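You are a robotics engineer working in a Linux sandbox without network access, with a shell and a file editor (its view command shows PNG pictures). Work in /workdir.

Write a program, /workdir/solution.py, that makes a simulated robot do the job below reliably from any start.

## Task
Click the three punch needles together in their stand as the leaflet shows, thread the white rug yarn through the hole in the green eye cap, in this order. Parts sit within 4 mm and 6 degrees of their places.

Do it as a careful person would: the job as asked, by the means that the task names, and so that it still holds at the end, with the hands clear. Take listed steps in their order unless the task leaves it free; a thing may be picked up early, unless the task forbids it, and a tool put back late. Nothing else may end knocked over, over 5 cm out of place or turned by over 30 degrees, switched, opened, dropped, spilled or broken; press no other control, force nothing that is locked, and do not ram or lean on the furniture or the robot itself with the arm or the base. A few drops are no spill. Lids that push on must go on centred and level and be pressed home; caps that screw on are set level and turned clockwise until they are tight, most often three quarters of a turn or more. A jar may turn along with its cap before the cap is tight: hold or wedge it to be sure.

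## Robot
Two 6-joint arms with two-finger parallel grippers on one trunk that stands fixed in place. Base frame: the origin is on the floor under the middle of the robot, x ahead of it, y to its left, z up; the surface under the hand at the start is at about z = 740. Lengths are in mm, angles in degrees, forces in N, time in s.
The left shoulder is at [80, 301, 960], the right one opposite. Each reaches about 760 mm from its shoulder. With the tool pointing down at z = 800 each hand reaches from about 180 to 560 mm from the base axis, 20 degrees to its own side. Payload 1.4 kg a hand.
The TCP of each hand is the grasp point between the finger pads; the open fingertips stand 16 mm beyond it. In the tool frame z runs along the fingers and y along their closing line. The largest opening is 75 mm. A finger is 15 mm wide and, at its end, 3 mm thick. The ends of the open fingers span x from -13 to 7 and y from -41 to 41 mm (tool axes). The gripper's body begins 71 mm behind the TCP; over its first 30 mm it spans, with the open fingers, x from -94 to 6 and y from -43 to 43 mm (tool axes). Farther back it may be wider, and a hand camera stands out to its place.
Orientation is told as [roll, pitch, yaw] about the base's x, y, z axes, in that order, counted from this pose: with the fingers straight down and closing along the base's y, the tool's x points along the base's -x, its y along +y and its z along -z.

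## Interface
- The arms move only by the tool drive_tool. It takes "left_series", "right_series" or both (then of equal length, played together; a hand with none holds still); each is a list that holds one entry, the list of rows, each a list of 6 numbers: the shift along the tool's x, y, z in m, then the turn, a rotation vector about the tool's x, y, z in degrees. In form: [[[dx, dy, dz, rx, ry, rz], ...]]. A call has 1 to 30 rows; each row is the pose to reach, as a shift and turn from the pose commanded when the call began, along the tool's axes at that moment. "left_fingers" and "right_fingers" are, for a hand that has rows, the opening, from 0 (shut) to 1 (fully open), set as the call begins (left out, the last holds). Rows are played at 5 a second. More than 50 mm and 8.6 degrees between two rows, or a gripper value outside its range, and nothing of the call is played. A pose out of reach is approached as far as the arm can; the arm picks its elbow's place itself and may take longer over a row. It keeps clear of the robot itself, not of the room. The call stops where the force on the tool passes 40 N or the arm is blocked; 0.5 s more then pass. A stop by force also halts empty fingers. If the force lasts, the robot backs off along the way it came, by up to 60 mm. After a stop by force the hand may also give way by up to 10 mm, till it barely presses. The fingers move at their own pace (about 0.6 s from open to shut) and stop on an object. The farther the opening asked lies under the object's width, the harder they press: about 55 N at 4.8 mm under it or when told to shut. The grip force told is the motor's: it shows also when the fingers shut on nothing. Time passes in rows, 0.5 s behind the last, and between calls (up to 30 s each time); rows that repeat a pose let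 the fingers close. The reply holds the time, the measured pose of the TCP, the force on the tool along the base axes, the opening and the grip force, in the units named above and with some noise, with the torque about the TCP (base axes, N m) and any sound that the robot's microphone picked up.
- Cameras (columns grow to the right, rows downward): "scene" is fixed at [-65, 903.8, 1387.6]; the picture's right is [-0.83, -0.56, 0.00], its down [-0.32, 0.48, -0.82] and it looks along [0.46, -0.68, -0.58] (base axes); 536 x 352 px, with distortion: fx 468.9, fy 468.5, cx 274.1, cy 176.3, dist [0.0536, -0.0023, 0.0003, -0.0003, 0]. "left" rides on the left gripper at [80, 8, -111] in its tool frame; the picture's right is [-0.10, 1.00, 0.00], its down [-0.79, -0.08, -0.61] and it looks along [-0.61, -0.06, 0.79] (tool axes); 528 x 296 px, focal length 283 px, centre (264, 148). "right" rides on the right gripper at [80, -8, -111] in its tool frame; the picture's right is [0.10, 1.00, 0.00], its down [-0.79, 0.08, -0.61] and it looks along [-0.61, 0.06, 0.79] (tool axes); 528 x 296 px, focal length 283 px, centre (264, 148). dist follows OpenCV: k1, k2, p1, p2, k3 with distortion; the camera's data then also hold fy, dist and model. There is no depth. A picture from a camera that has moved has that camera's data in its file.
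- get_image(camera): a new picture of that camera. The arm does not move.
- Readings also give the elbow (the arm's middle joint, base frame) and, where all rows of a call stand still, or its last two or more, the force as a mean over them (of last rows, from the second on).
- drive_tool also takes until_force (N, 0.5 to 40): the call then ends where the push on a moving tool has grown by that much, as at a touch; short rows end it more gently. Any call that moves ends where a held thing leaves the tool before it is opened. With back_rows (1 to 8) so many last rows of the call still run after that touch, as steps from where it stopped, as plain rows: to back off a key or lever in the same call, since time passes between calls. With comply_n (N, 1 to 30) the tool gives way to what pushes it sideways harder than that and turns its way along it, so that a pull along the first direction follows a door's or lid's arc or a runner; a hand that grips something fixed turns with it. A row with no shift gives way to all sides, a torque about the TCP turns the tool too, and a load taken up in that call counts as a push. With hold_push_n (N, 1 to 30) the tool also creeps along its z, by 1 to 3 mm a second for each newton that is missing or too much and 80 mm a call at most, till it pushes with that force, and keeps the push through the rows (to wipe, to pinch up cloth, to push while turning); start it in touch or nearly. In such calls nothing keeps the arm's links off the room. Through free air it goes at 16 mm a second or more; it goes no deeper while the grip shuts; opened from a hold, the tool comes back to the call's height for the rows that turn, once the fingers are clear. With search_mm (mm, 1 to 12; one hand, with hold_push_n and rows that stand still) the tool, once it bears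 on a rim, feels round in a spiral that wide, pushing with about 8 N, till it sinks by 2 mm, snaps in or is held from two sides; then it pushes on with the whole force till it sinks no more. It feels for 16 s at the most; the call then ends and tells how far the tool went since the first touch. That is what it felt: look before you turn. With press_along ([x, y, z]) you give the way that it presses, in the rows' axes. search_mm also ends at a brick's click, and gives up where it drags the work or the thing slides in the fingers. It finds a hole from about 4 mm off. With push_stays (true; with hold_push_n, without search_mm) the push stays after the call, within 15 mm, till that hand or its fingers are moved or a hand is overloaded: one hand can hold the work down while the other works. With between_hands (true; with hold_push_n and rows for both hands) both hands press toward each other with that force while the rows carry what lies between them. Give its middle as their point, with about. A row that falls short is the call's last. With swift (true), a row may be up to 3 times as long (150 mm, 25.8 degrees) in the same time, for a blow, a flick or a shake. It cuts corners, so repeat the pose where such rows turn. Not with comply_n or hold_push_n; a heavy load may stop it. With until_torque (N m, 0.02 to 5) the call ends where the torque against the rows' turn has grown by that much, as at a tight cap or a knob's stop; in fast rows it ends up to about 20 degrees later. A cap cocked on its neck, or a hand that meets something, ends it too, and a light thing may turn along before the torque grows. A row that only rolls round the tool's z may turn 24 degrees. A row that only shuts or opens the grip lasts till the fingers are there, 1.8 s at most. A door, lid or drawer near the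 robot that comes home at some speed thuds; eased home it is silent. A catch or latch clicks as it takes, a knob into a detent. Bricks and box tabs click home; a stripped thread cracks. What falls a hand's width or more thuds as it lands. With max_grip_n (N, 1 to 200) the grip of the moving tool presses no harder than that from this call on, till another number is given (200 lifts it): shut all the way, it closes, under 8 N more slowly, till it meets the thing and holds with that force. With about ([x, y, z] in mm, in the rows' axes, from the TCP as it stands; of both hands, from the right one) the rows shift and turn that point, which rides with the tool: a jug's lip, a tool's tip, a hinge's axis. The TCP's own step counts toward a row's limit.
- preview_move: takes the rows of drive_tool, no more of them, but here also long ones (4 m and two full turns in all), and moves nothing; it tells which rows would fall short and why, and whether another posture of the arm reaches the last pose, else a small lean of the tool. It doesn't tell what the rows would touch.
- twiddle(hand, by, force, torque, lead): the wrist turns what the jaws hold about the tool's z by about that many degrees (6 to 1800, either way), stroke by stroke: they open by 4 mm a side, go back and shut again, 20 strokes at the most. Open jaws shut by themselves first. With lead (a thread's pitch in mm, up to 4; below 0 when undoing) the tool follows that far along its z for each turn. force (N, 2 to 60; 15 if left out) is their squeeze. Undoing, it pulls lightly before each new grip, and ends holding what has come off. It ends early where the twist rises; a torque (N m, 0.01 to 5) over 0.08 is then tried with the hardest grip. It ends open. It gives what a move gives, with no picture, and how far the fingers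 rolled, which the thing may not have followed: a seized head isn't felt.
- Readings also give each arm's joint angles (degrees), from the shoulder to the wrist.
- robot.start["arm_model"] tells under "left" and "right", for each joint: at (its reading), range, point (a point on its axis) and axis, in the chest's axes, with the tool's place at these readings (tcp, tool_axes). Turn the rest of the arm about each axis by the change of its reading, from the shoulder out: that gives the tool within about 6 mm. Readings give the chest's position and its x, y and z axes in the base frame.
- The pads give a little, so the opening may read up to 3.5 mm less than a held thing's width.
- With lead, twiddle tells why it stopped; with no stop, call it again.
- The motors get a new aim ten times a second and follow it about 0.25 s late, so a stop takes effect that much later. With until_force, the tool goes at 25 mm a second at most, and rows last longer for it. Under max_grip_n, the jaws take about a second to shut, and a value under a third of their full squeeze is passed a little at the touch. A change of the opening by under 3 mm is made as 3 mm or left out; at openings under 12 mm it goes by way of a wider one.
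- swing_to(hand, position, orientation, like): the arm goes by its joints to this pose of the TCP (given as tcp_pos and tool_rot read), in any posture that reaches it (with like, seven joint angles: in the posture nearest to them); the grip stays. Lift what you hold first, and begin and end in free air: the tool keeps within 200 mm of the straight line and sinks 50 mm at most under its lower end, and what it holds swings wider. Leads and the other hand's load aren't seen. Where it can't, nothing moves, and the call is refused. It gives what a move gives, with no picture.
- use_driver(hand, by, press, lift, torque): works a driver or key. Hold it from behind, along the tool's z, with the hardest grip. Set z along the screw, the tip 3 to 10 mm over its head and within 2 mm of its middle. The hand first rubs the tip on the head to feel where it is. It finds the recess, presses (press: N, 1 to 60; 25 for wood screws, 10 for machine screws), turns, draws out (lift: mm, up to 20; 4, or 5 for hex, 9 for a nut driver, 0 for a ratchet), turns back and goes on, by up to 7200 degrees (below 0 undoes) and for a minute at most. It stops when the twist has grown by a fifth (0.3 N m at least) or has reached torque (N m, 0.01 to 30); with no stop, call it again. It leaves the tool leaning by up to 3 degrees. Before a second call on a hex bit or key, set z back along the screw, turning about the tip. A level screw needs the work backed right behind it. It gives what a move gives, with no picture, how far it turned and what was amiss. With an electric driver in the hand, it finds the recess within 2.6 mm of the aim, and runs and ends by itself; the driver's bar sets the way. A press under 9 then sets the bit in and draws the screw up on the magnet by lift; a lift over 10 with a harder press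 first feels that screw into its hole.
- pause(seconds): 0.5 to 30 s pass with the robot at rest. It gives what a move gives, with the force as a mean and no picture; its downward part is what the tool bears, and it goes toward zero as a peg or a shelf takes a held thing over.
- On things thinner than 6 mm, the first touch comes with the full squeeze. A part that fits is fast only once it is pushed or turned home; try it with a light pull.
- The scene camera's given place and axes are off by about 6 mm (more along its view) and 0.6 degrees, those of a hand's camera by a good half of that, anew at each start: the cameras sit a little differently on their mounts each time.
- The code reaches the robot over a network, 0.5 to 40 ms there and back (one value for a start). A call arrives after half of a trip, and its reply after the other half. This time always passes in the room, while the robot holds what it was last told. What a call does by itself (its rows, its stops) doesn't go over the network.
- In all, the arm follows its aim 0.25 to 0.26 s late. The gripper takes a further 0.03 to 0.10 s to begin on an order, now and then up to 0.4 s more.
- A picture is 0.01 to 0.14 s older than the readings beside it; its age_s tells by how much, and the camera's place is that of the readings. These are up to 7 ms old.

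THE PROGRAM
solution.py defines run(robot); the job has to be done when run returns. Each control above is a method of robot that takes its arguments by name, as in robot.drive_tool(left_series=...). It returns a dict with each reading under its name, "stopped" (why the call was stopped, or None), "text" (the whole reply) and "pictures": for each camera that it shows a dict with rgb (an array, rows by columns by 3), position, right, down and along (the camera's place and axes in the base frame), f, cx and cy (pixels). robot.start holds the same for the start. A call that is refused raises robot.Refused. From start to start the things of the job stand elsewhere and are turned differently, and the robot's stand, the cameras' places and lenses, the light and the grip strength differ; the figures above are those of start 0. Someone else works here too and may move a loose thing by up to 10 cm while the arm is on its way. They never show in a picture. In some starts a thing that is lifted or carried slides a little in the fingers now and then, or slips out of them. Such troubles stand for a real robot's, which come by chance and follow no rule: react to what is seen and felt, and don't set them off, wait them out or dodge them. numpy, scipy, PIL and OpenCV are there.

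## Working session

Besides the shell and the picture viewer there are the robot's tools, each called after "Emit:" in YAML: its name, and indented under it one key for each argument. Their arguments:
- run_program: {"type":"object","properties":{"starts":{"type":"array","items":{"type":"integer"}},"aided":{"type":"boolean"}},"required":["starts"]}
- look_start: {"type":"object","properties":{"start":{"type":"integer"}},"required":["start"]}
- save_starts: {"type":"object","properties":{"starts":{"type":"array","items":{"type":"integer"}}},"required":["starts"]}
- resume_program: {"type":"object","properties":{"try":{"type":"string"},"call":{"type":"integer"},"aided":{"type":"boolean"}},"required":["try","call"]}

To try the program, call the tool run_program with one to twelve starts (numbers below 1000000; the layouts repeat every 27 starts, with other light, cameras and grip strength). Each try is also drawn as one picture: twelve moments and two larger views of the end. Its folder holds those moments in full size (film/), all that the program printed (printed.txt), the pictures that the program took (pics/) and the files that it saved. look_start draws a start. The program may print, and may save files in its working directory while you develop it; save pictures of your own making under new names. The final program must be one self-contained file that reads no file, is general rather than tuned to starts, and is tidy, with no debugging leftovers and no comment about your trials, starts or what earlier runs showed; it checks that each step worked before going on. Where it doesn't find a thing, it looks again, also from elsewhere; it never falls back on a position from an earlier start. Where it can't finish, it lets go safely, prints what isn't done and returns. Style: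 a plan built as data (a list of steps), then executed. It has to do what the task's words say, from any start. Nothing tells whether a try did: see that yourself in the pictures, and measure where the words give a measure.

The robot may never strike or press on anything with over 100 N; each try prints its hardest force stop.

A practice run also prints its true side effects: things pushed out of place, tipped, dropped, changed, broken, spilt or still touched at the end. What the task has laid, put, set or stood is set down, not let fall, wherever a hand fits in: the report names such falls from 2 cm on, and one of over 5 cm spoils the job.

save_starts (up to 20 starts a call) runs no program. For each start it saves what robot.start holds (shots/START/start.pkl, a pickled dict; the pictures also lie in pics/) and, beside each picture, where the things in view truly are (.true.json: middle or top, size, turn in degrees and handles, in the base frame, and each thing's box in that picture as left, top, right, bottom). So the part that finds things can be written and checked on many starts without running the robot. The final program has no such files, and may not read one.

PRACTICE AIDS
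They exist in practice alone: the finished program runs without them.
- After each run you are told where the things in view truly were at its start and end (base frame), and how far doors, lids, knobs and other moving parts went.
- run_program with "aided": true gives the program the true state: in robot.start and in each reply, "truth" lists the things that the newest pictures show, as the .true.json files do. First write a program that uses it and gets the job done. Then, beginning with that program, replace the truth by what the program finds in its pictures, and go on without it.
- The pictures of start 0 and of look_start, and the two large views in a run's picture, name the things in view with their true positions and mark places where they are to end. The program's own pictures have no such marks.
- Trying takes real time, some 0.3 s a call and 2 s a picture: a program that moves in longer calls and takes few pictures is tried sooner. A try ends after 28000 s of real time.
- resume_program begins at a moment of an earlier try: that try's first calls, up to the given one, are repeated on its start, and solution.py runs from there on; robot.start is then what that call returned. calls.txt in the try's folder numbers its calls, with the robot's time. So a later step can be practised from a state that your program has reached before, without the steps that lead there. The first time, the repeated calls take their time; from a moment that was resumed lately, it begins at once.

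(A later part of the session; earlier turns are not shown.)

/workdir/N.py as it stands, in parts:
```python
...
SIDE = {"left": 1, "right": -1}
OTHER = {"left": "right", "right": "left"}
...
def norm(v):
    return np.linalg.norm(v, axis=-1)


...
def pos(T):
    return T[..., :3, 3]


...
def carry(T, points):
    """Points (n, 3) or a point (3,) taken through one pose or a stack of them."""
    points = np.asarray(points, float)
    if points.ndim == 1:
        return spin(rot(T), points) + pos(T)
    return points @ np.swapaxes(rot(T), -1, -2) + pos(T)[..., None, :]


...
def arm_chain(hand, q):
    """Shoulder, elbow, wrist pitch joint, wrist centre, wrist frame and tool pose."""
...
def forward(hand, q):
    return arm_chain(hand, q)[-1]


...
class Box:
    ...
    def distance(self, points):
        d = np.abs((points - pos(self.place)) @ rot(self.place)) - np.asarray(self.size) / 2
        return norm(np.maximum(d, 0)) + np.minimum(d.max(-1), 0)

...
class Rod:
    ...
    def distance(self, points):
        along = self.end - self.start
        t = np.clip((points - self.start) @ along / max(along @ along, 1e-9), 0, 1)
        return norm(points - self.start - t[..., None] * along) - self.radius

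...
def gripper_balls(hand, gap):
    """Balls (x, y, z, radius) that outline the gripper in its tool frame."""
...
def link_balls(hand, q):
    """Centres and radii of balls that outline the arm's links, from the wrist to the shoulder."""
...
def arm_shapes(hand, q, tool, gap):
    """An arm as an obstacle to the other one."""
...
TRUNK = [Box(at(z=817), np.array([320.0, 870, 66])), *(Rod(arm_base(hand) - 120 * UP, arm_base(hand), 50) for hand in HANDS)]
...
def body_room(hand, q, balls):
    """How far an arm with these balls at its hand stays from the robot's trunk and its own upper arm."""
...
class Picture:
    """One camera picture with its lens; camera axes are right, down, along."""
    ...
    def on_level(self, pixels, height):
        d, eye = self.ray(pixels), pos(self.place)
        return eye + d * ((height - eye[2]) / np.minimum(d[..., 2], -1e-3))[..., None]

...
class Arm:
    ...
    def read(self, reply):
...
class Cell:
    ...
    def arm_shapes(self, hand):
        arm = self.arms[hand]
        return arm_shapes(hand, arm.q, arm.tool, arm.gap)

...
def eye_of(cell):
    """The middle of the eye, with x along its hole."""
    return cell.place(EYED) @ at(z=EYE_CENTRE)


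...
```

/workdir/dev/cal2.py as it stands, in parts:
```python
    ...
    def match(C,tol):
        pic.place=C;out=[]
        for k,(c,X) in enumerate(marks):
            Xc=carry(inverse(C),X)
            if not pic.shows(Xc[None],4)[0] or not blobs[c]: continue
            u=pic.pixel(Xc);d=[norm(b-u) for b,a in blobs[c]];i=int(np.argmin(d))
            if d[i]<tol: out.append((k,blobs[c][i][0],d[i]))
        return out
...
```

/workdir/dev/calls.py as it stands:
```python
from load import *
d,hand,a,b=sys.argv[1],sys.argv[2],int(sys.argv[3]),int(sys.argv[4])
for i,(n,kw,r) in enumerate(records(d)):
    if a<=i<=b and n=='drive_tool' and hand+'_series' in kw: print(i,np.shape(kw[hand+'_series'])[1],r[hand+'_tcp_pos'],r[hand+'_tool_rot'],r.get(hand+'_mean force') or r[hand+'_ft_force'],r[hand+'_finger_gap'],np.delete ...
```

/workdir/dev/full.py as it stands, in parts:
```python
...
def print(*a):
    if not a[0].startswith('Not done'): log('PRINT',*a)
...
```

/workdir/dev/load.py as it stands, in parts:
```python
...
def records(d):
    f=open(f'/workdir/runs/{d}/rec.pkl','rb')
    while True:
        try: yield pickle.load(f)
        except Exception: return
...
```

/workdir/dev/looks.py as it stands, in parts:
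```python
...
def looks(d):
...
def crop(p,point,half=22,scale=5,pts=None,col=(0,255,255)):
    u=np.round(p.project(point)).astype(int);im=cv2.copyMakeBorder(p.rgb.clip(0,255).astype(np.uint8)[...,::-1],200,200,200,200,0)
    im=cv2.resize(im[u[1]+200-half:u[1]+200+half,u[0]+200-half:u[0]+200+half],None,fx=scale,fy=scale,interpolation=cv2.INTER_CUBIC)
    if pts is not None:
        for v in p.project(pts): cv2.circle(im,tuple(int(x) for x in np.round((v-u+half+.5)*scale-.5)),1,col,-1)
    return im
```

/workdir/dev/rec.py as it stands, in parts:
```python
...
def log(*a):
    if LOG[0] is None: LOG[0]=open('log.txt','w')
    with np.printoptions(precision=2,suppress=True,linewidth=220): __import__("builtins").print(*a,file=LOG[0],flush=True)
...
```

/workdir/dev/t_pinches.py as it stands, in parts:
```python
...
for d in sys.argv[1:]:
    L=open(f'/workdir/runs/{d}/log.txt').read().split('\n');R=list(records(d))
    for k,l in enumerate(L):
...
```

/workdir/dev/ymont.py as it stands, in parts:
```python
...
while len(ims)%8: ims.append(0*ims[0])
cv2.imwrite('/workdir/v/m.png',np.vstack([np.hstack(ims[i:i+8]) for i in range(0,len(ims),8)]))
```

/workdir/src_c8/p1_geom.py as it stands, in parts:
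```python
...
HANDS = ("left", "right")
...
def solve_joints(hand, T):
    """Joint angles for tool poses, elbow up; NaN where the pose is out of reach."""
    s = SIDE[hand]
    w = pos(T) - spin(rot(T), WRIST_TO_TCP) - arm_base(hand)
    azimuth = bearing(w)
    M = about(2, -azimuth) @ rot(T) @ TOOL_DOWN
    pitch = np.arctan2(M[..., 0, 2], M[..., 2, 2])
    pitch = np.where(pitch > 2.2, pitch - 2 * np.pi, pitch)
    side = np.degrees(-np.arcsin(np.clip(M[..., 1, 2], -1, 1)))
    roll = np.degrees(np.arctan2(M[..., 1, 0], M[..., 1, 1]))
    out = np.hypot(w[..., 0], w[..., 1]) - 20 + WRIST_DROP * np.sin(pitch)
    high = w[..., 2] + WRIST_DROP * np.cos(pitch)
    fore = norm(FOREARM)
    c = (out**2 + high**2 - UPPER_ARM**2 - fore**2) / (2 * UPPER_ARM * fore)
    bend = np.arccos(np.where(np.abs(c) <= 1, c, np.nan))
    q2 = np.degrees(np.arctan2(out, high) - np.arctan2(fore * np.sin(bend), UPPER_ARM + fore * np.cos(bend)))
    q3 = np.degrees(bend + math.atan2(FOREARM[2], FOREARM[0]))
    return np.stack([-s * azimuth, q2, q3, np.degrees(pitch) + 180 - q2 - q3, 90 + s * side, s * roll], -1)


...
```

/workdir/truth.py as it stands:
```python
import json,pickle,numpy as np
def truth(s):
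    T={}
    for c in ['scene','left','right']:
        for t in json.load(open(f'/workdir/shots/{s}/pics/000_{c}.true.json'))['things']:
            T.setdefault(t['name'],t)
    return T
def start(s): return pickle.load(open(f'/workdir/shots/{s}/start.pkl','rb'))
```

```bash
cd /workdir && grep -n "^def \|^class \|    def " src/p1_geom.py src/p3_sight.py src/p5_belief.py src/p8_survey.py | cut -c5-140 | tr '\n' ';' | sed 's/  */ /g' ; echo; awk '/^def hidden_by/,/^$/' src/p3_sight.py; awk '/def shows/,/^$/' src/p3_sight.py;  awk '/^def gripper_screens/,/^$/' src/p3_sight.py; awk '/^def lookup/,/^$/' src/p3_sight.py; cd dev; python3 - <<'EOF'
from load import *
for d,cs in (('035_start8',(878,879,880)),('035_start20',(1002,1003))):
    R=list(records(d))
    for c in cs:
        for i in (c,):
            n,kw,r=R[i]
            if r.get('stopped'): print(d,i,n,r['stopped'],r['text'][:330].replace('\n',' '))
import glob
for d in sorted(glob.glob('/workdir/runs/035_*')):
    d=d.split('/')[-1]
    for i,(n,kw,r) in enumerate(records(d)):
        if isinstance(r,dict) and (r.get('stopped') or 'out of reach' in r.get('text','')): print(d,i,[k[0] for k in kw if 'series' in k],str(r.get('stopped'))[:140])
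EOF
```

```text
p1_geom.py:15:def unit(v):;p1_geom.py:20:def norm(v):;p1_geom.py:24:def wrap(angle, period=360.0):;p1_geom.py:28:def about(axis, degrees):;p1_geom.py:40:def turn(rotvec):;p1_geom.py:48:def turn_of(R):;p1_geom.py:53:def turn_onto(a, b):;p1_geom.py:60:def angle_between(a, b):;p1_geom.py:64:def heading(degrees):;p1_geom.py:69:def bearing(v):;p1_geom.py:73:def frame_along(axis):;p1_geom.py:80:def pose(R, p):;p1_geom.py:87:def rot(T):;p1_geom.py:91:def pos(T):;p1_geom.py:95:def spin(R, v):;p1_geom.py:99:def inverse(T):;p1_geom.py:104:def carry(T, points):;p1_geom.py:112:def shifted(T, v):;p1_geom.py:116:def rolled(place, degrees):;p1_geom.py:120:def nudge(v):;p1_geom.py:126:def offset_of(reference, T):;p1_geom.py:132:def both_ways(*values):;p1_geom.py:136:def at(x=0.0, y=0.0, z=0.0):;p1_geom.py:140:def blend(A, B, fractions):;p1_geom.py:146:def told_rotation(roll_pitch_yaw):;p1_geom.py:150:def arm_base(hand):;p1_geom.py:154:def arm_chain(hand, q):;p1_geom.py:167:def forward(hand, q):;p1_geom.py:171:def jacobian(hand, q):;p1_geom.py:178:def weight_torques(hand, q):;p1_geom.py:191:def solve_joints(hand, T):;p1_geom.py:211:def joint_room(q):;p3_sight.py:11:def tint(rgb, colour):;p3_sight.py:16:def lookup(image, pixels):;p3_sight.py:25:class Picture:;p3_sight.py:28: def __init__(self, data, camera):;p3_sight.py:43: def pixel(self, points):;p3_sight.py:47: def local(self, points):;p3_sight.py:50: def project(self, points):;p3_sight.py:53: def ray(self, pixels):;p3_sight.py:58: def on_level(self, pixels, height):;p3_sight.py:62: def shows(self, points, margin=2.0):;p3_sight.py:71: def likeness(self, colour):;p3_sight.py:89: def sample(self, colour, points):;p3_sight.py:92: def blobs(self, colour):;p3_sight.py:99:def behind(planes, points):;p3_sight.py:106:def gripper_screens(mount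, gap):;p3_sight.py:115:def hidden_by(shapes, eye, points):;p3_sight.py:131:class Drum:;p3_sight.py:143: def outline(self, eye):;p3_sight.py:176: def patches(self):;p3_sight.py:191:class Seam:;p3_sight.py:198: def outline(self, eye):;p3_sight.py:202:def finger_seam(gap):;p3_sight.py:217:def steepest_fall(profiles, steps, span):;p3_sight.py:230:class Edges:;p3_sight.py:233: def __init__(self, picture, place, pieces, span, shapes=()):;p3_sight.py:259: def misses(self, place):;p3_sight.py:262: def hits(self, place):;p3_sight.py:265: def equations(self, place, scale):;p3_sight.py:279:def rough_fit(picture, place, drums, reach):;p3_sight.py:293:def information(*spreads):;p3_sight.py:297:def fit_outline(trace, guess, prior, spans):;p3_sight.py:308:class Sighting:;p3_sight.py:311: def __init__(self, edges, place):;p3_sight.py:319: def residuals(self, relative):;p5_belief.py:14:class Belief:;p5_belief.py:17: def __init__(self, scene_told, mounts):;p5_belief.py:23: def reset_arms(self, flange_doubt=0.0):;p5_belief.py:29: def error(self, hand, kind, x=None):;p5_belief.py:32: def renew(self, key, spread, mean=0.0):;p5_belief.py:41: def put(self, name, relative, spread, parent=None):;p5_belief.py:46: def loosen(self, key, spread):;p5_belief.py:49: def roll(self, name, degrees):;p5_belief.py:58: def travel(self, hand, degrees):;p5_belief.py:66: def tool(self, hand, q, x=None):;p5_belief.py:75: def relative(self, name, x=None):;p5_belief.py:78: def place(self, name, postures, x=None, known=None):;p5_belief.py:89: def camera(self, picture, x=None, known=None):;p5_belief.py:92: def trials(self, x):;p5_belief.py:95: def spread_between(self, poses):;p5_belief.py:100: def doubts(self, picture, names):;p5_belief.py:106: def absorb(self, views, shake=0.3, rounds=2):;p8_survey.py:6:def view_worth(cameras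, points, gap, boxes):;p8_survey.py:17:def sweep(cell, points, wants, count, distances=(280, 400), hands=HANDS, together=False, boxes=()):;p8_survey.py:42:def searches(cell, near):;p8_survey.py:60:def fit_mount(pictures, guess, doubt):;p8_survey.py:67: def trace(place, span):;p8_survey.py:77:def spot_stand(picture):;p8_survey.py:95:def true_area(picture, spot, pixels):;p8_survey.py:101:def level(place, height):;p8_survey.py:106:def resting_poses(part):;p8_survey.py:117:def colour_match(part, places, pictures):;p8_survey.py:134:def best_pose(part, picture, pixel, pictures, rng):;p8_survey.py:153:def on_work_area(cell, spot):;p8_survey.py:159:def spot_parts(cell, pictures, names):;p8_survey.py:195:def refine_part(part, guess, pictures, shapes):;p8_survey.py:202:def lying(part, spots, bearings):;p8_survey.py:208:def resting(part, place, tolerance=3.0):;p8_survey.py:217:def calibrate(cell, pictures):;p8_survey.py:259:def take_survey(cell):;p8_survey.py:277:def survey(cell):;p8_survey.py:282:def find_stand(cell):;p8_survey.py:305:def note_parts(cell, pictures, name):;p8_survey.py:320:def from_elsewhere(picture, target):;p8_survey.py:325:def confirm_part(cell, name):;p8_survey.py:337:def locate(cell, name):;
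def hidden_by(shapes, eye, points):
    """Which points have one of the shapes between them and the eye."""
    hidden = np.zeros(len(points), bool)
    if len(points):
        way = unit(eye - points)
        samples = points[:, None] + way[:, None] * np.geomspace(2, 220, 26)[:, None]
        for shape in shapes:
            centre, size = shape.bounds()
            along = np.maximum(np.sum((centre - points) * way, -1), 0)
            near = norm(points + along[:, None] * way - centre) < size
            if near.any():
                hidden[near] |= shape.distance(samples[near]).min(-1) < -0.4
    return hidden

    def shows(self, points, margin=2.0):
        """Which points are in the picture and not behind the camera's own gripper."""
        points = self.local(points)
        uv = self.pixel(points)
        seen = (points[..., 2] > 20) & (uv > margin).all(-1) & (uv < self.size - 1 - margin).all(-1)
        for planes in self.screens:
            seen &= ~behind(planes, points)
        return seen

def gripper_screens(mount, gap):
    """The fingers and their rail as convex bodies in the frame of their camera."""
    finger = np.array([(6.5, 0, 16), (-9, 0, 16), (6.5, 3.2, 16), (-9, 3.2, 16), (-43, 0, -35), (8, 0, -48),
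                       (8, 21.5, -48), (-50, 18, -42), (-94, 0, -63), (-94, 23, -63), (8, 0, -63), (8, 23, -63)])
    bodies = [(finger + [0, gap / 2 - 0.3, 0]) * [1, side, 1] for side in (-1, 1)]
    bodies.append(np.array(list(itertools.product((-94, 9), (-max(44, gap / 2 + 24), max(44, gap / 2 + 24)), (-57, -95)))))
    return [np.unique(ConvexHull(carry(inverse(mount), body)).equations.round(5), axis=0) for body in bodies]

def lookup(image, pixels):
    """Values of an image at fractional pixels."""
    flat = np.asarray(pixels, np.float32).reshape(-1, 2)
    padded = np.zeros((-(-len(flat) // 256) * 256, 2), np.float32)
    padded[:len(flat)] = flat
    values = cv2.remap(image, padded.reshape(-1, 256, 2), None, cv2.INTER_LINEAR, borderMode=cv2.BORDER_REPLICATE)
    return values.reshape((len(padded),) + image.shape[2:])[:len(flat)].reshape(np.shape(pixels)[:-1] + image.shape[2:])

035_start20 1003 drive_tool stopped in row 1 (right hand): the arm was blocked (hand on something outside); the commanded pose is now the measured one time: 1535.1 left_tcp_pos: [426.6, 362.8, 950.7] left_tool_rot: [-2.6, -26.7, -67.6] left_ft_force: [0.0, 0.1, 0.9] left_ft_torque: [-0.05, -0.01, 0.0] left_finger_gap: 44.5 left_grasp_force: 0.1 left_joint angles: [-15.3, 22.4, 0.0, 84.0, 73.0, 63.2, -83.3] left_elbow: [176.1, 332.0, 1204.0] right_tcp_pos: [430.6, 326.3, 915.8]
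035_start1 58 ['r'] None
035_start1 676 ['r'] None
035_start15 1063 ['r'] stopped in row 1 (right hand): the force on the tool passed its limit at 40 N (the readings are from after the stop); the commanded pose is 
035_start20 344 ['l'] None
035_start20 1003 ['r'] stopped in row 1 (right hand): the arm was blocked (hand on something outside); the commanded pose is now the measured one
035_start26 1778 ['l'] stopped in row 23 (left hand): the force on the tool passed its limit at 40 N (the readings are from after the stop); the commanded pose is 
035_start8 879 ['r'] None
035_start8 928 ['l'] None
035_start8 1611 ['l'] None
```

```bash
cd /workdir/dev; python3 - <<'EOF'
from load import *
import re
for d,cs in (('035_start1',(58,676)),('035_start20',(344,1003)),('035_start8',(879,928,1611)),('035_start15',(1063,)),('035_start26',(1778,))):
    R=list(records(d))
    for i in cs:
        n,kw,r=R[i];t=r['text'];h=[k for k in HANDS if k+'_series' in kw][0]
        print(d,i,h,len(kw[h+'_series'][0]),t[:t.index('time:')].replace('\n',' ')[:260]);print('    ',[(k[0],r[k+'_tcp_pos'],np.delete(r[k+'_joint angles'],2).round().astype(int).tolist()) for k in HANDS],r[h+'_ft_force'])
print(LIMITS if 'LIMITS' in globals() else [k for k in globals() if 'LIM' in k or 'RANGE' in k])
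EOF
sed -n 1,13p ../src/p1_geom.py; sed -n 150,215p ../src/p1_geom.py
```

```text
035_start1 58 right 19 
     [('l', [187.0, 482.7, 992.4], [-55, -10, 110, 70, 90, 0]), ('r', [276.5, 219.8, 1011.1], [84, 47, 60, 45, 145, -110])] [1.0, -8.9, -1.1]
035_start1 676 right 30 
     [('l', [436.7, 214.8, 854.6], [38, 44, 104, 42, 148, -70]), ('r', [89.3, 121.6, 937.9], [82, 1, 131, 1, 95, 81])] [0.4, 0.6, -0.9]
035_start20 344 left 15 
     [('l', [321.2, 292.4, 856.3], [13, -23, 165, -9, 114, 22]), ('r', [185.3, -483.4, 991.9], [-56, -10, 110, 70, 90, 0])] [2.4, 0.4, -0.3]
035_start20 1003 right 1 
     [('l', [426.6, 362.8, 950.7], [-15, 22, 84, 73, 63, -83]), ('r', [430.6, 326.3, 915.8], [54, 69, 61, -35, 53, -84])] [0.4, 0.8, -0.6]
035_start8 879 right 8 
     [('l', [357.8, 231.6, 911.6], [4, 10, 110, 63, 88, 98]), ('r', [332.7, 260.9, 905.1], [80, 77, 48, -22, 160, -84])] [1.6, 7.9, -2.0]
035_start8 928 left 25 
     [('l', [116.3, 181.5, 880.8], [72, 20, 123, 74, 89, -27]), ('r', [188.4, -484.4, 993.5], [-55, -10, 110, 70, 90, 0])] [1.1, -0.2, 1.5]
035_start8 1611 left 28 
     [('l', [252.9, -32.8, 906.6], [83, 16, 131, 9, 137, -110]), ('r', [188.0, -484.2, 990.2], [-55, -10, 110, 69, 90, 0])] [0.6, 1.2, 2.0]
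035_start15 1063 right 1 
     [('l', [186.9, 483.5, 993.1], [-55, -10, 110, 70, 90, 0]), ('r', [616.4, -133.5, 756.1], [16, 65, 60, 24, 86, -1])] [-0.6, -0.6, 0.0]
035_start26 1778 left 23 
     [('l', [520.8, 230.9, 757.1], [0, 51, 85, 36, 82, 78]), ('r', [186.0, -482.8, 992.3], [-55, -11, 110, 70, 90, 0])] [-0.7, 0.2, 2.1]
[]
# ---------------------------------------------------------------- geometry

TABLE = 740.0
UP = np.array([0.0, 0.0, 1.0])
HANDS = ("left", "right")
SIDE = {"left": 1, "right": -1}
OTHER = {"left": "right", "right": "left"}
TOOL_DOWN = np.diag([-1.0, 1.0, -1.0])
JOINT_LOW = np.array([-148.0, -88, 2, -88, 2, -118])
JOINT_HIGH = np.array([173.0, 118, 175, 88, 178, 118])
UPPER_ARM, FOREARM, WRIST_DROP = 264.0, np.array([245.0, 0, 60]), 74.0
WRIST_TO_TCP = np.array([44.0, 0, 166.3])

def arm_base(hand):
    return np.array([60.0, 300.0 * SIDE[hand], 960.0])


def arm_chain(hand, q):
    """Shoulder, elbow, wrist pitch joint, wrist centre, wrist frame and tool pose."""
    q, s = np.asarray(q, float), SIDE[hand]
    plane = about(2, -s * q[..., 0])
    shoulder = arm_base(hand) + spin(plane, [20.0, 0, 0])
    elbow = shoulder + spin(plane @ about(1, q[..., 1]), UPPER_ARM * UP)
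    pitch = elbow + spin(plane @ about(1, q[..., 1] + q[..., 2] - 90), FOREARM)
    link = plane @ about(1, q[..., 1] + q[..., 2] + q[..., 3] - 180)
    wrist = pitch - spin(link, WRIST_DROP * UP)
    R = link @ about(0, s * (q[..., 4] - 90)) @ about(2, s * q[..., 5]) @ TOOL_DOWN
    return shoulder, elbow, pitch, wrist, link, pose(R, wrist + spin(R, WRIST_TO_TCP))


def forward(hand, q):
    return arm_chain(hand, q)[-1]


def jacobian(hand, q):
    """Tool shift (m) and turn (rad) in base axes for each radian of each joint."""
    T, moved = forward(hand, q), forward(hand, q + 0.01 * np.eye(6))
    change = np.hstack([(pos(moved) - pos(T)) / 1000, np.radians(turn_of(rot(moved) @ rot(T).T))])
    return change.T / np.radians(0.01)


def weight_torques(hand, q):
    """The torque of the arm's own weight on each joint, N m."""
    shoulder, elbow, pitch, wrist, link, tool = arm_chain(hand, q)
    masses = [(1.47, (shoulder + elbow) / 2), (0.98, (elbow + pitch) / 2),
              (0.47, (pitch + wrist) / 2 + 20 * link[..., :, 0]), (0.4, wrist), (0.7, carry(tool, [-40, 0, -100]))]
    axes = [link[..., :, 1]] * 3 + [SIDE[hand] * link[..., :, 0], -SIDE[hand] * tool[..., :3, 2]]
    torques = [np.zeros(np.shape(q)[:-1])]
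    for j, (axis, origin) in enumerate(zip(axes, (shoulder, elbow, pitch, wrist, wrist))):
        lever = sum(mass * (place - origin) for mass, place in masses[j:])
        torques.append(9.81e-3 * (axis[..., 1] * lever[..., 0] - axis[..., 0] * lever[..., 1]))
    return np.stack(torques, -1)


def solve_joints(hand, T):
    """Joint angles for tool poses, elbow up; NaN where the pose is out of reach."""
    s = SIDE[hand]
    w = pos(T) - spin(rot(T), WRIST_TO_TCP) - arm_base(hand)
    azimuth = bearing(w)
    M = about(2, -azimuth) @ rot(T) @ TOOL_DOWN
    pitch = np.arctan2(M[..., 0, 2], M[..., 2, 2])
    pitch = np.where(pitch > 2.2, pitch - 2 * np.pi, pitch)
    side = np.degrees(-np.arcsin(np.clip(M[..., 1, 2], -1, 1)))
    roll = np.degrees(np.arctan2(M[..., 1, 0], M[..., 1, 1]))
    out = np.hypot(w[..., 0], w[..., 1]) - 20 + WRIST_DROP * np.sin(pitch)
    high = w[..., 2] + WRIST_DROP * np.cos(pitch)
    fore = norm(FOREARM)
    c = (out**2 + high**2 - UPPER_ARM**2 - fore**2) / (2 * UPPER_ARM * fore)
    bend = np.arccos(np.where(np.abs(c) <= 1, c, np.nan))
    q2 = np.degrees(np.arctan2(out, high) - np.arctan2(fore * np.sin(bend), UPPER_ARM + fore * np.cos(bend)))
    q3 = np.degrees(bend + math.atan2(FOREARM[2], FOREARM[0]))
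    return np.stack([-s * azimuth, q2, q3, np.degrees(pitch) + 180 - q2 - q3, 90 + s * side, s * roll], -1)


def joint_room(q):
    """Degrees left to the nearest joint limit or to a stretched or folded wrist or elbow."""
    low = np.maximum(JOINT_LOW, [-110, -60, 27, -88, 8, -118])
    high = np.minimum(JOINT_HIGH, [110, 118, 170, 88, 172, 118])
    return np.nan_to_num(np.minimum((q - low) * [1, 1, 0.5, 1, 1, 1], high - q).min(-1), nan=-99.0)
```

```bash
cd /workdir/dev; python3 - <<'EOF'
from load import *
import re
for d,cs in (('035_start1',(58,676)),('035_start20',(344,)),('035_start8',(879,928,1611))):
    R=list(records(d))
    for i in cs:
        n,kw,r=R[i];t=r['text']
        print(d,i,[l[:330] for l in t.split('\n') if 'reach' in l])
EOF
python3 calls.py 035_start20 right 983 1004 | cut -c1-140;  python3 calls.py 035_start15 right 1058 1064 | cut -c1-140; python3 calls.py 035_start8 right 858 880 | cut -c1-140
```

```text
035_start1 58 ['right hand out of reach, approached as far as the arm can: row 18 (row 18: the arm would meet the other arm; short by 8.0 mm and 3.0 degrees)']
035_start1 676 ["right hand out of reach, approached as far as the arm can: row 8 (row 8: the arm would meet the robot's body; short by 5.0 mm and 1.0 degrees)"]
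035_start20 344 ["left hand out of reach, approached as far as the arm can: row 14 (row 14: the arm would meet the robot's body; short by 9.0 mm and 1.0 degrees)"]
035_start8 879 ['right hand out of reach, approached as far as the arm can: row 5 (row 5: the arm would meet the other arm; short by 4.0 mm and 1.0 degrees)']
035_start8 928 ["left hand out of reach, approached as far as the arm can: row 24 (row 24: the arm would meet the robot's body; short by 6.0 mm and 0.0 degrees)"]
035_start8 1611 ["left hand out of reach, approached as far as the arm can: row 27 (row 27: the arm would meet the robot's body; short by 6.0 mm and 2.0 degrees)"]
985 30 [415.8, 323.9, 958.8] [-85.6, -1.5, -177.1] [-0.3, -0.1, 1.7] 0.0 [ 55  62  66 -32  52 -92] 
986 5 [414.7, 325.4, 924.3] [-85.5, -1.3, -177.1] [-1.8, -3.6, 1.6] 0.0 [ 55  67  65 -36  52 -92] 
988 5 [425.0, 327.3, 912.5] [-85.5, -1.8, -177.4] [-3.2, -4.4, 1.8] 0.0 [ 54  70  62 -36  52 -92] 
995 1 [433.2, 325.5, 912.8] [-84.8, 0.9, -179.6] [-4.6, -4.9, 3.3] 0.0 [ 54  70  61 -34  54 -95] 
996 1 [431.6, 326.4, 912.4] [-84.3, 0.6, -178.8] [-3.1, -2.9, 2.1] 0.0 [ 54  70  61 -33  53 -95] 
997 1 [430.4, 326.5, 910.6] [-84.5, -3.4, -178.9] [1.5, 2.1, 4.2] 0.0 [ 54  70  61 -34  53 -91] 
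998 1 [430.3, 326.1, 909.6] [-84.7, -4.9, -179.0] [2.9, 4.7, 4.4] 0.0 [ 54  70  61 -34  53 -89] 
999 1 [428.1, 326.7, 907.9] [-84.8, -9.4, -179.1] [0.4, 0.8, 5.1] 0.0 [ 54  70  61 -34  53 -84] 
1000 1 [430.3, 325.5, 907.8] [-84.8, -10.7, -179.7] [2.1, 4.5, 3.6] 0.0 [ 54  70  61 -34  53 -83] 
1001 1 [430.5, 325.4, 909.4] [-84.2, -4.0, -178.9] [1.0, 2.1, 3.7] 0.0 [ 54  70  61 -33  53 -90] 
1002 1 [430.5, 325.3, 908.0] [-84.3, -8.7, -179.5] [1.3, 3.0, 3.9] 0.0 [ 54  69  61 -33  53 -86] 
1003 1 [430.6, 326.3, 915.8] [-85.8, -9.1, -179.3] [0.4, 0.8, -0.6] 0.0 [ 54  69  61 -35  53 -84] 
1059 1 [618.7, -144.9, 770.7] [-19.7, 13.5, 115.8] [3.07, 1.83, -1.53] 14.0 [ 23  63  63  33 102 -97] 
1060 23 [623.4, -147.0, 796.7] [3.0, -32.6, 15.7] [-4.5, -0.8, 1.9] 14.0 [14 60 60 28 86 -1] 
1061 6 [629.7, -141.5, 787.4] [2.5, -34.5, 16.1] [-7.2, -2.7, 6.7] 14.0 [15 61 60 24 87 -1] 
1062 1 [626.6, -136.5, 783.5] [2.7, -33.9, 16.2] [-5.5, 0.1, 9.2] 13.7 [15 62 60 24 87 -1] 
1063 1 [616.4, -133.5, 756.1] [3.6, -31.1, 16.4] [-0.6, -0.6, 0.0] 14.0 [16 65 60 24 86 -1] 
1064 9 [613.1, -134.4, 798.0] [3.5, -30.2, 16.5] [0.1, 0.0, -1.6] 14.0 [16 61 57 32 86 -1] 
858 1 [334.7, 287.3, 898.0] [-82.8, 7.1, 108.8] [0.3, 1.0, -1.4] 0.0 [ 80  78  46 -18 151 -84] 
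859 5 [344.8, 278.6, 899.2] [-83.3, 6.9, 106.5] [0.3, 1.3, -2.2] 0.0 [ 79  78  46 -19 152 -84] 
860 5 [342.1, 275.1, 900.6] [-83.7, 6.5, 105.1] [1.3, 3.4, -1.2] 0.0 [ 79  78  46 -19 154 -83] 
861 5 [342.1, 270.0, 900.9] [-84.0, 5.7, 103.3] [0.5, -0.5, -0.9] 0.0 [ 79  78  46 -19 156 -82] 
862 5 [350.6, 262.9, 904.9] [-84.4, 7.6, 101.4] [-1.0, -0.4, -1.1] 0.0 [ 78  78  46 -19 157 -84] 
863 5 [346.9, 260.9, 905.9] [-84.8, 6.0, 100.3] [0.6, 4.8, -1.6] 0.0 [ 79  77  46 -19 158 -83] 
878 1 [346.1, 261.0, 909.7] [-85.4, 5.3, 100.0] [0.18, 0.54, -0.26] 8.1 [ 79  77  46 -20 159 -83] 
879 8 [332.7, 260.9, 905.1] [-85.5, 5.8, 100.4] [1.6, 7.9, -2.0] 8.1 [ 80  77  48 -22 160 -84] 
880 9 [370.9, 267.1, 917.3] [-84.7, 6.4, 101.1] [-4.2, -6.4, -0.7] 7.8 [ 76  80  38 -16 155 -85] 
```

```bash
cd /workdir/dev; python3 - <<'EOF'
from load import *
for h,q,g in (('right',[82,1,131,1,95,81],44),('left',[13,-23,165,-9,114,22],15),('left',[72,20,123,74,89,-27],8),('left',[83,16,131,9,137,-110],14)):
    q=np.array(q,float);B=gripper_balls(h,g);sh,el,pi,wr,li,tool=arm_chain(h,q)
    links,rad=link_balls(h,q);P=np.vstack([carry(tool,B[:,:3]),links]);Rr=np.append(B[:,3],rad)
    print(h,'room',body_room(h,q,B).round(),'tcp',pos(tool).round(),'cam',carry(tool,[88,8*SIDE[h],-121]).round(),'wrist',wr.round(),'pitch',pi.round(),'rail',carry(tool,[-94,0,-80]).round())
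    for k,s in enumerate(TRUNK):
        d=s.distance(P[:-2])-Rr[:-2];print('   ',k,d.min().round(),P[d.argmin()].round(),end='')
    print()
EOF
```

```text
right room 30.0 tcp [ 90. 120. 934.] cam [-19.  37. 995.] wrist [ 102.   -2. 1054.] pitch [  94.  -56. 1105.] rail [ 167.   55. 1004.]
    0 55.0 [ 89. 114. 905.]    1 104.0 [ 86. 149. 940.]    2 150.0 [  70. -232. 1200.]
left room 2.0 tcp [323. 293. 858.] cam [179. 252. 865.] wrist [225. 262. 996.] pitch [ 172.  274. 1047.] rail [318. 294. 982.]
    0 2.0 [179. 252. 865.]    1 48.0 [ 133.  283. 1078.]    2 493.0 [179. 252. 865.]
left room 14.0 tcp [116. 182. 880.] cam [ 167.  185. 1021.] wrist [141.  52. 989.] pitch [ 154.    9. 1049.] rail [113.  60. 894.]
    0 12.0 [118. 183. 862.]    1 65.0 [108. 196. 873.]    2 219.0 [159.  -5. 944.]
left room 19.0 tcp [252. -33. 904.] cam [ 215.  -15. 1048.] wrist [ 97.  -4. 973.] pitch [  94.   26. 1041.] rail [131. -23. 881.]
    0 15.0 [148.   3. 865.]    1 154.0 [  80.  135. 1145.]    2 144.0 [ 106.  -72. 1004.]
```

View /workdir/runs/035_start26/film.png

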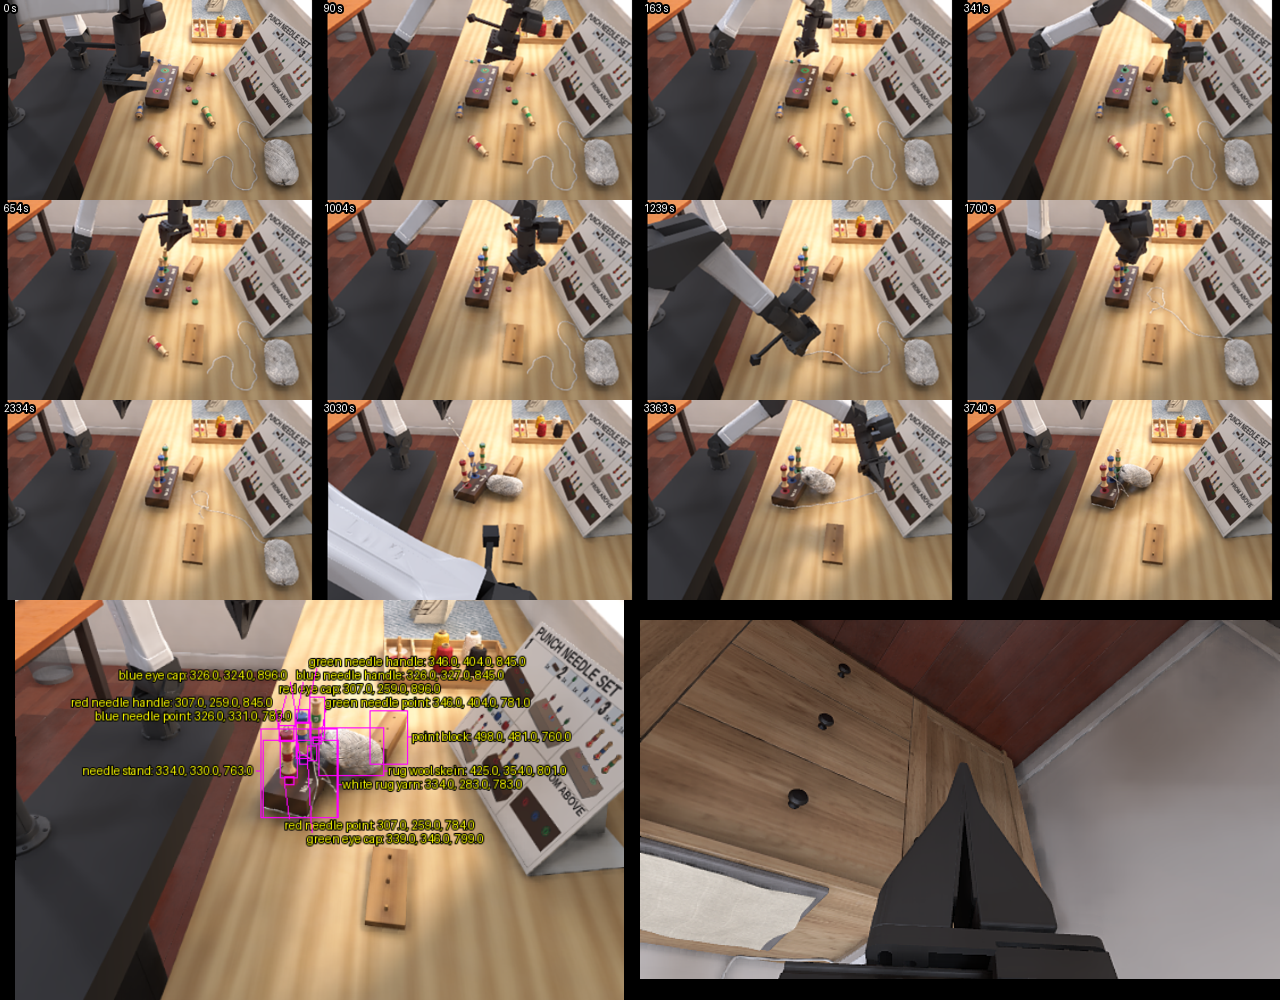

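```bash
cd /workdir/dev; cat > t_meet.py <<'EOF'
from load import *
import glob
def gap(r):
    q={h:np.delete(r[h+'_joint angles'],2) for h in HANDS};g={h:r[h+'_finger_gap'] for h in HANDS};out=[]
    for h in HANDS:
        o=OTHER[h];B=gripper_balls(h,g[h]);links,rad=link_balls(h,q[h]);P=np.vstack([carry(forward(h,q[h]),B[:,:3]),links]);Rr=np.append(B[:,3],rad)
        S=arm_shapes(o,q[o],forward(o,q[o]),g[o]);D=np.array([s.distance(P)-Rr for s in S]);s,k=np.unravel_index(D.argmin(),D.shape)
        out.append((round(D.min()),h[0],'shape',int(s),'ball',B[k].round().tolist() if k<len(B) else int(k-len(B))))
    return min(out)
for d in sorted(glob.glob('/workdir/runs/03[1-9]_*')):
    d=d.split('/')[-1];low=[]
    try: R=list(records(d))
    except Exception: continue
    for i,(n,kw,r) in enumerate(R):
        if n=='drive_tool' and isinstance(r,dict) and 'text' in r:
            if 'meet the other' in r['text']: print('REFUSED',d,i,gap(r))
            elif norm(np.subtract(r['left_tcp_pos'],r['right_tcp_pos']))<300: low.append((gap(r),i))
    if low: print('   ok',d,min(low))
EOF
python3 t_meet.py 2>&1 | cut -c1-130; python3 - <<'EOF'
from load import *
import truth as TR
p=Picture(TR.start(9)['pictures']['scene'],'scene');p.place=p.told
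print(p.on_level(np.array([[427,173.],[410,173],[444,173]]),850))
EOF
```

```text
   ok 031_start0 ((-1, 'l', 'shape', 10, 'ball', [-8.0, 25.0, 15.0, 0.0]), 673)
   ok 031_start18 ((17, 'l', 'shape', 15, 'ball', [-82.0, -31.0, -74.0, 13.0]), 323)
   ok 033_start18 ((17, 'l', 'shape', 8, 'ball', [-8.0, 25.0, 15.0, 0.0]), 530)
REFUSED 033_start4 585 (-4, 'l', 'shape', 13, 'ball', [-6.0, -31.0, -74.0, 13.0])
REFUSED 033_start4 586 (-4, 'l', 'shape', 13, 'ball', [-6.0, -31.0, -88.0, 13.0])
REFUSED 033_start4 588 (-4, 'l', 'shape', 13, 'ball', [-6.0, -31.0, -74.0, 13.0])
REFUSED 033_start4 589 (-4, 'l', 'shape', 13, 'ball', [-6.0, -31.0, -74.0, 13.0])
REFUSED 033_start4 590 (-4, 'l', 'shape', 13, 'ball', [-6.0, -31.0, -74.0, 13.0])
REFUSED 033_start4 591 (-4, 'l', 'shape', 13, 'ball', [-6.0, -31.0, -74.0, 13.0])
REFUSED 033_start4 592 (-4, 'l', 'shape', 13, 'ball', [-6.0, -31.0, -74.0, 13.0])
REFUSED 033_start4 593 (-4, 'l', 'shape', 13, 'ball', [-6.0, -31.0, -74.0, 13.0])
REFUSED 033_start4 594 (-4, 'l', 'shape', 13, 'ball', [-6.0, -31.0, -74.0, 13.0])
REFUSED 033_start4 595 (-4, 'l', 'shape', 13, 'ball', [-6.0, -31.0, -74.0, 13.0])
REFUSED 033_start4 596 (-4, 'l', 'shape', 13, 'ball', [-6.0, -31.0, -74.0, 13.0])
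REFUSED 033_start4 597 (-4, 'l', 'shape', 13, 'ball', [-6.0, -31.0, -74.0, 13.0])
REFUSED 033_start4 598 (-4, 'l', 'shape', 13, 'ball', [-6.0, -31.0, -74.0, 13.0])
REFUSED 033_start4 599 (-4, 'l', 'shape', 13, 'ball', [-6.0, -31.0, -74.0, 13.0])
REFUSED 033_start4 600 (-4, 'l', 'shape', 13, 'ball', [-6.0, -31.0, -74.0, 13.0])
REFUSED 033_start4 601 (-4, 'l', 'shape', 13, 'ball', [-6.0, -31.0, -74.0, 13.0])
REFUSED 033_start4 602 (-4, 'l', 'shape', 7, 'ball', 1)
REFUSED 033_start4 603 (-4, 'l', 'shape', 7, 'ball', 1)
REFUSED 033_start4 604 (-4, 'l', 'shape', 7, 'ball', 1)
REFUSED 033_start4 605 (-4, 'l', 'shape', 13, 'ball', [-6.0, -31.0, -88.0, 13.0])
   ok 033_start4 ((-7, 'l', 'shape', 13, 'ball', [-6.0, -31.0, -74.0, 13.0]), 577)
   ok 033_start7 ((3, 'l', 'shape', 10, 'ball', [-1.0, 25.0, 15.0, 0.0]), 357)
   ok 033_start9 ((-2, 'l', 'shape', 11, 'ball', [7.0, -11.0, 1.0, 0.0]), 968)
REFUSED 034_start1 58 (-26, 'r', 'shape', 0, 'ball', 1)
   ok 034_start1 ((36, 'l', 'shape', 8, 'ball', [-31.0, -31.0, -74.0, 13.0]), 787)
   ok 034_start2 ((15, 'l', 'shape', 9, 'ball', [-8.0, -3.0, 15.0, 0.0]), 893)
   ok 034_start9 ((4, 'r', 'shape', 7, 'ball', [88.0, -8.0, -121.0, 22.0]), 1078)
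REFUSED 035_start1 58 (-26, 'r', 'shape', 0, 'ball', 1)
   ok 035_start1 ((28, 'r', 'shape', 0, 'ball', 0), 1040)
   ok 035_start10 ((40, 'l', 'shape', 13, 'ball', [6.0, 37.0, 15.0, 0.0]), 150)
   ok 035_start11 ((44, 'r', 'shape', 14, 'ball', [6.0, -17.0, 15.0, 0.0]), 241)
   ok 035_start14 ((33, 'l', 'shape', 8, 'ball', [-66.0, -39.0, -52.0, 0.0]), 229)
   ok 035_start15 ((11, 'r', 'shape', 6, 'ball', 1), 1192)
   ok 035_start16 ((15, 'l', 'shape', 7, 'ball', [6.0, 7.0, 15.0, 0.0]), 1557)
   ok 035_start17 ((9, 'l', 'shape', 8, 'ball', [7.0, -8.0, 1.0, 0.0]), 868)
   ok 035_start20 ((-23, 'l', 'shape', 0, 'ball', 1), 1049)
Traceback (most recent call last):
  File "/workdir/dev/t_meet.py", line 18, in <module>
    if low: print('   ok',d,min(low))
                            ~~~^^^^^
TypeError: '<' not supported between instances of 'list' and 'int'
[[-44.74   0.04 850.  ]
 [  0.83  14.23 850.  ]
 [-90.32 -14.14 850.  ]]
```

```bash
cd /workdir/dev; cat > t_eyeviews.py <<'EOF'
from ck import *
import sys,re
def shots(d,pat):
    L=open(f'/workdir/runs/{d}/log.txt').read().split('\n');out=[]
    for k,l in enumerate(L):
        if pat in l: out.append([int(m[1]) for x in L[k+1:k+4] if (m:=re.match(r' *look (\d+)',x))][:2])
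    return out
ims=[]
for a in sys.argv[1:]:
    d,ks=a.split(':');S=shots(d,'>beyond_eye');want=[n for k in ks.split(',') for n in S[int(k)]]
    for k,n,cell,p,T in looks(d):
        if k in want:
            p.place=p.after;im=crop(p,pos(eye_of(cell)),60,2).copy();cv2.putText(im,f'{d[9:]} {k}',(3,16),0,.6,(0,255,0),2);ims.append(im)
while len(ims)%6: ims.append(0*ims[0])
cv2.imwrite('/workdir/v/m.png',np.vstack([np.hstack(ims[i:i+6]) for i in range(0,len(ims),6)]))
EOF
python3 t_eyeviews.py 035_start16:0,1,2,3 035_start8:0,1 035_start21:0,1,2,3 035_start15:0,1,4
```

```text
(no output)
```

View /workdir/v/m.png

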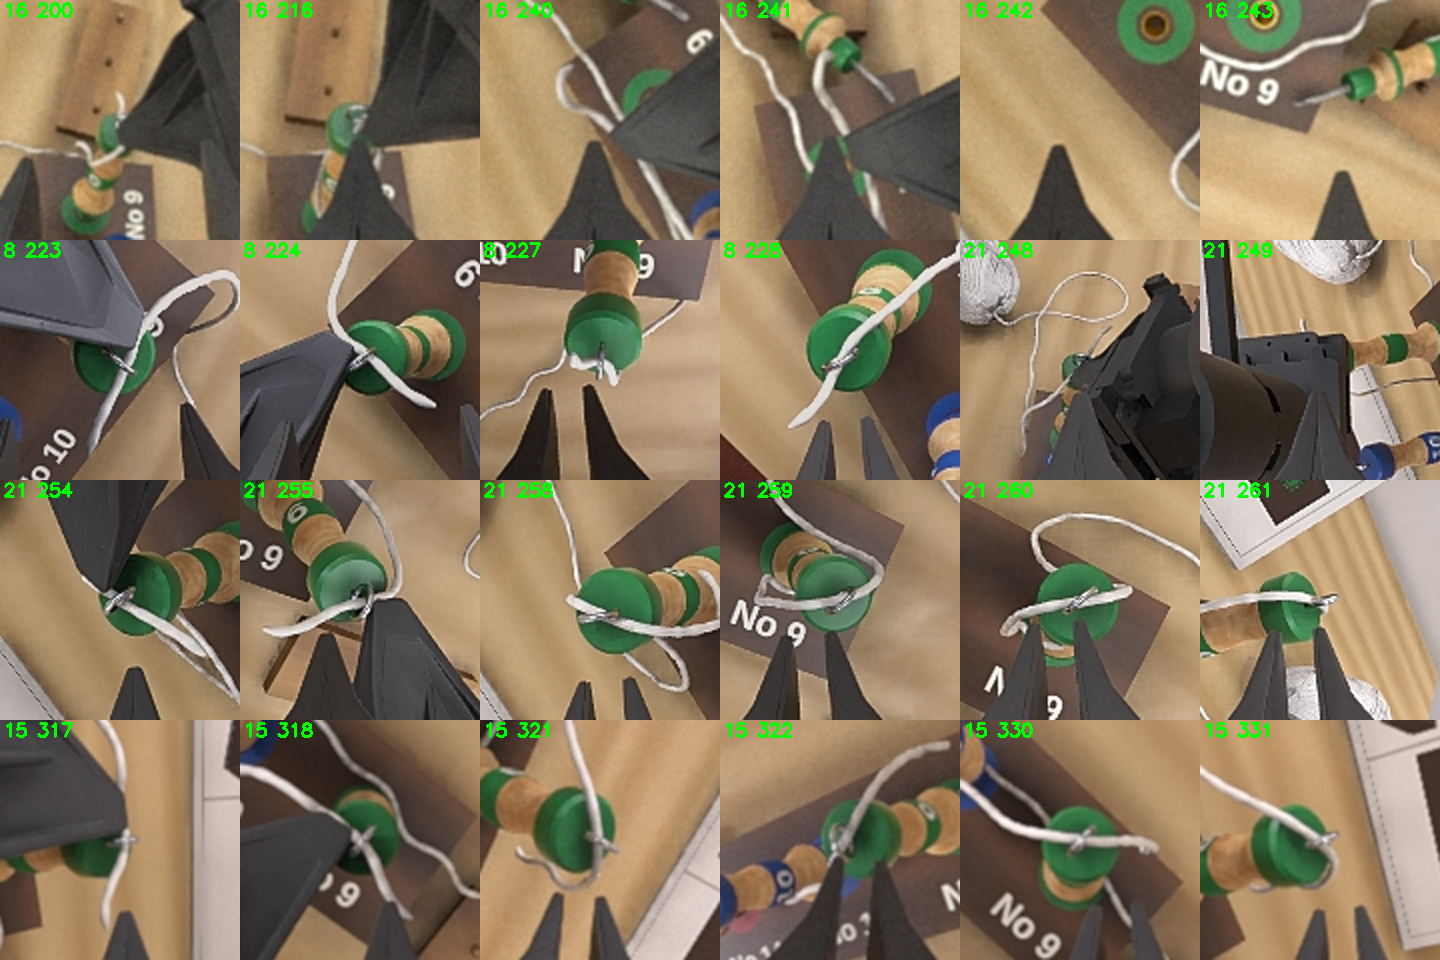

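```bash
cd /workdir/runs; for s in 21 17 23 15; do echo == $s; awk '/>check_eye/{p=1} p' 035_start$s/log.txt | grep "look\|eye error" | sed 's/ found.*green cap://; s/moved.*yaw/yaw/; s/^ *//' | cut -c1-60 | tr '\n' '|'; echo; done; cd ../dev; cat t_eyes.py | head -20; grep "look" ../runs/035_start21/log.txt | tail -3 | cut -c1-200; python3 - <<'EOF'
from ck import *
for d in ('035_start21','035_start17'):
    print(d,[(k,T['green eye cap']['yaw'],T.get('blue eye cap',{}).get('yaw')) for k,n,cell,p,T in looks(d) if 'green eye cap' in T][-32:])
EOF
```

```text
== 21
look 262 l 29/39 yaw 68 z 896|look 263 l 30/38 yaw 68 z 896|look 264 l 32/38 yaw 68 z 896|eye error -34.5|look 265 l 32/40 yaw 68 z 896|look 266 l 34/40 yaw 68 z 896|look 267 l 27/30 yaw 87 z 896|look 268 l 28/30 yaw 87 z 896|look 269 l 21/30 yaw 87 z 896|eye error -12.0|look 270 l 32/40 yaw 87 z 896|look 271 l 34/40 yaw 87 z 896|look 272 l 31/40 yaw 99 z 896|look 273 l 25/30 yaw 99 z 896|look 274 l 33/40 yaw 99 z 896|eye error -1.5|look 275 l 36/40 yaw 99 z 896|look 276 l 36/40 yaw 99 z 896|
== 17
look 237 l 27/28 yaw 93 z 896|look 238 l 21/28 yaw 93 z 896|look 239 l 33/37 yaw 93 z 896|eye error 3.0|look 240 l 25/40 yaw 93 z 896|look 241 l 26/40 yaw 93 z 896|look 242 l 26/30 yaw 92 z 896|look 243 l 27/30 yaw 92 z 896|look 244 l 28/30 yaw 92 z 896|eye error 1.5|look 245 l 25/30 yaw 92 z 896|look 246 l 32/40 yaw 92 z 896|
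== 23
look 314 l 23/24 yaw 180 z 896|look 315 l 22/23 yaw 180 z 896|look 316 l 23/25 yaw 180 z 896|eye error -0.0|look 317 l 17/27 yaw 180 z 896|look 318 l 25/40 yaw 180 z 896|
== 15
look 327 l 24/30 yaw 89 z 896|look 328 l 34/40 yaw 89 z 896|look 329 l 20/29 yaw 89 z 896|eye error 0.0|look 330 l 38/40 yaw 89 z 896|look 331 l 32/40 yaw 89 z 896|
from ck import *
d=sys.argv[1];ks=[int(x) for x in sys.argv[2:]];ims=[]
for k,n,cell,p,T in looks(d):
    if k in ks:
        P=cell.belief.place(EYED,p.postures);c=carry(P,13*UP);h=int(np.clip(24*p.f[0]/norm(p.local(c)),16,70))
        im=cv2.resize(crop(p,c,h,4),(300,300),interpolation=cv2.INTER_AREA);cv2.putText(im,f"{k} {T['green eye cap']['yaw']:.0f} d{norm(p.local(c)):.0f}" if 'green eye cap' in T else str(k),(4,20),0,.6,(0,255,255),2);ims.append(im)
    if k>max(ks): break
plot.grid(ims,5,'/workdir/v/m.png')
        look 274 l found 5 missed [] green cap: 33/40 moved 0.1 err [-1.   0.3 -0.3] tilt 0/1 yaw 99 z 896
    look 275 l found 5 missed ['blue handle'] green cap: 36/40 moved 0.4 err [-1.1  0.2 -0.1] tilt 0/1 yaw 99 z 896
    look 276 l found 6 missed [] green cap: 36/40 moved 0.2 err [-1.1  0.1 -0.2] tilt 0/1 yaw 99 z 896
035_start21 [(245, 95.0, -86.0), (246, 95.0, -86.0), (247, 95.0, -86.0), (248, 95.0, -86.0), (249, 95.0, -86.0), (250, 95.0, -86.0), (251, 95.0, -86.0), (252, 95.0, -86.0), (253, 95.0, -86.0), (254, 95.0, -86.0), (255, 95.0, -86.0), (256, 95.0, -86.0), (257, 95.0, -86.0), (258, 68.0, -86.0), (259, 68.0, -86.0), (260, 68.0, -86.0), (261, 68.0, -86.0), (262, 68.0, -86.0), (263, 68.0, -86.0), (264, 68.0, -86.0), (265, 68.0, None), (266, 68.0, -86.0), (267, 87.0, -86.0), (268, 87.0, -86.0), (269, 87.0, -86.0), (270, 87.0, None), (271, 87.0, -86.0), (272, 99.0, -86.0), (273, 99.0, -86.0), (274, 99.0, -86.0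), (275, 99.0, -86.0), (276, 99.0, -86.0)]
035_start17 [(215, 93.0, 37.0), (216, 93.0, 37.0), (217, 93.0, 37.0), (218, 93.0, 37.0), (219, 93.0, 37.0), (220, 93.0, 37.0), (221, 93.0, 37.0), (222, 93.0, 37.0), (223, 93.0, 37.0), (224, 93.0, 37.0), (225, 94.0, 37.0), (226, 94.0, 37.0), (227, 94.0, 37.0), (228, 94.0, 37.0), (229, 94.0, 37.0), (230, 94.0, 37.0), (231, 94.0, 37.0), (232, 94.0, 37.0), (233, 94.0, 37.0), (234, 94.0, 37.0), (235, 93.0, 37.0), (236, 93.0, 37.0), (237, 93.0, 37.0), (238, 93.0, 37.0), (239, 93.0, 37.0), (240, 93.0, 37.0), (241, 93.0, 37.0), (242, 92.0, 37.0), (243, 92.0, 37.0), (244, 92.0, 37.0), (245, 92.0, 37.0), (246, 92.0, 37.0)]
```

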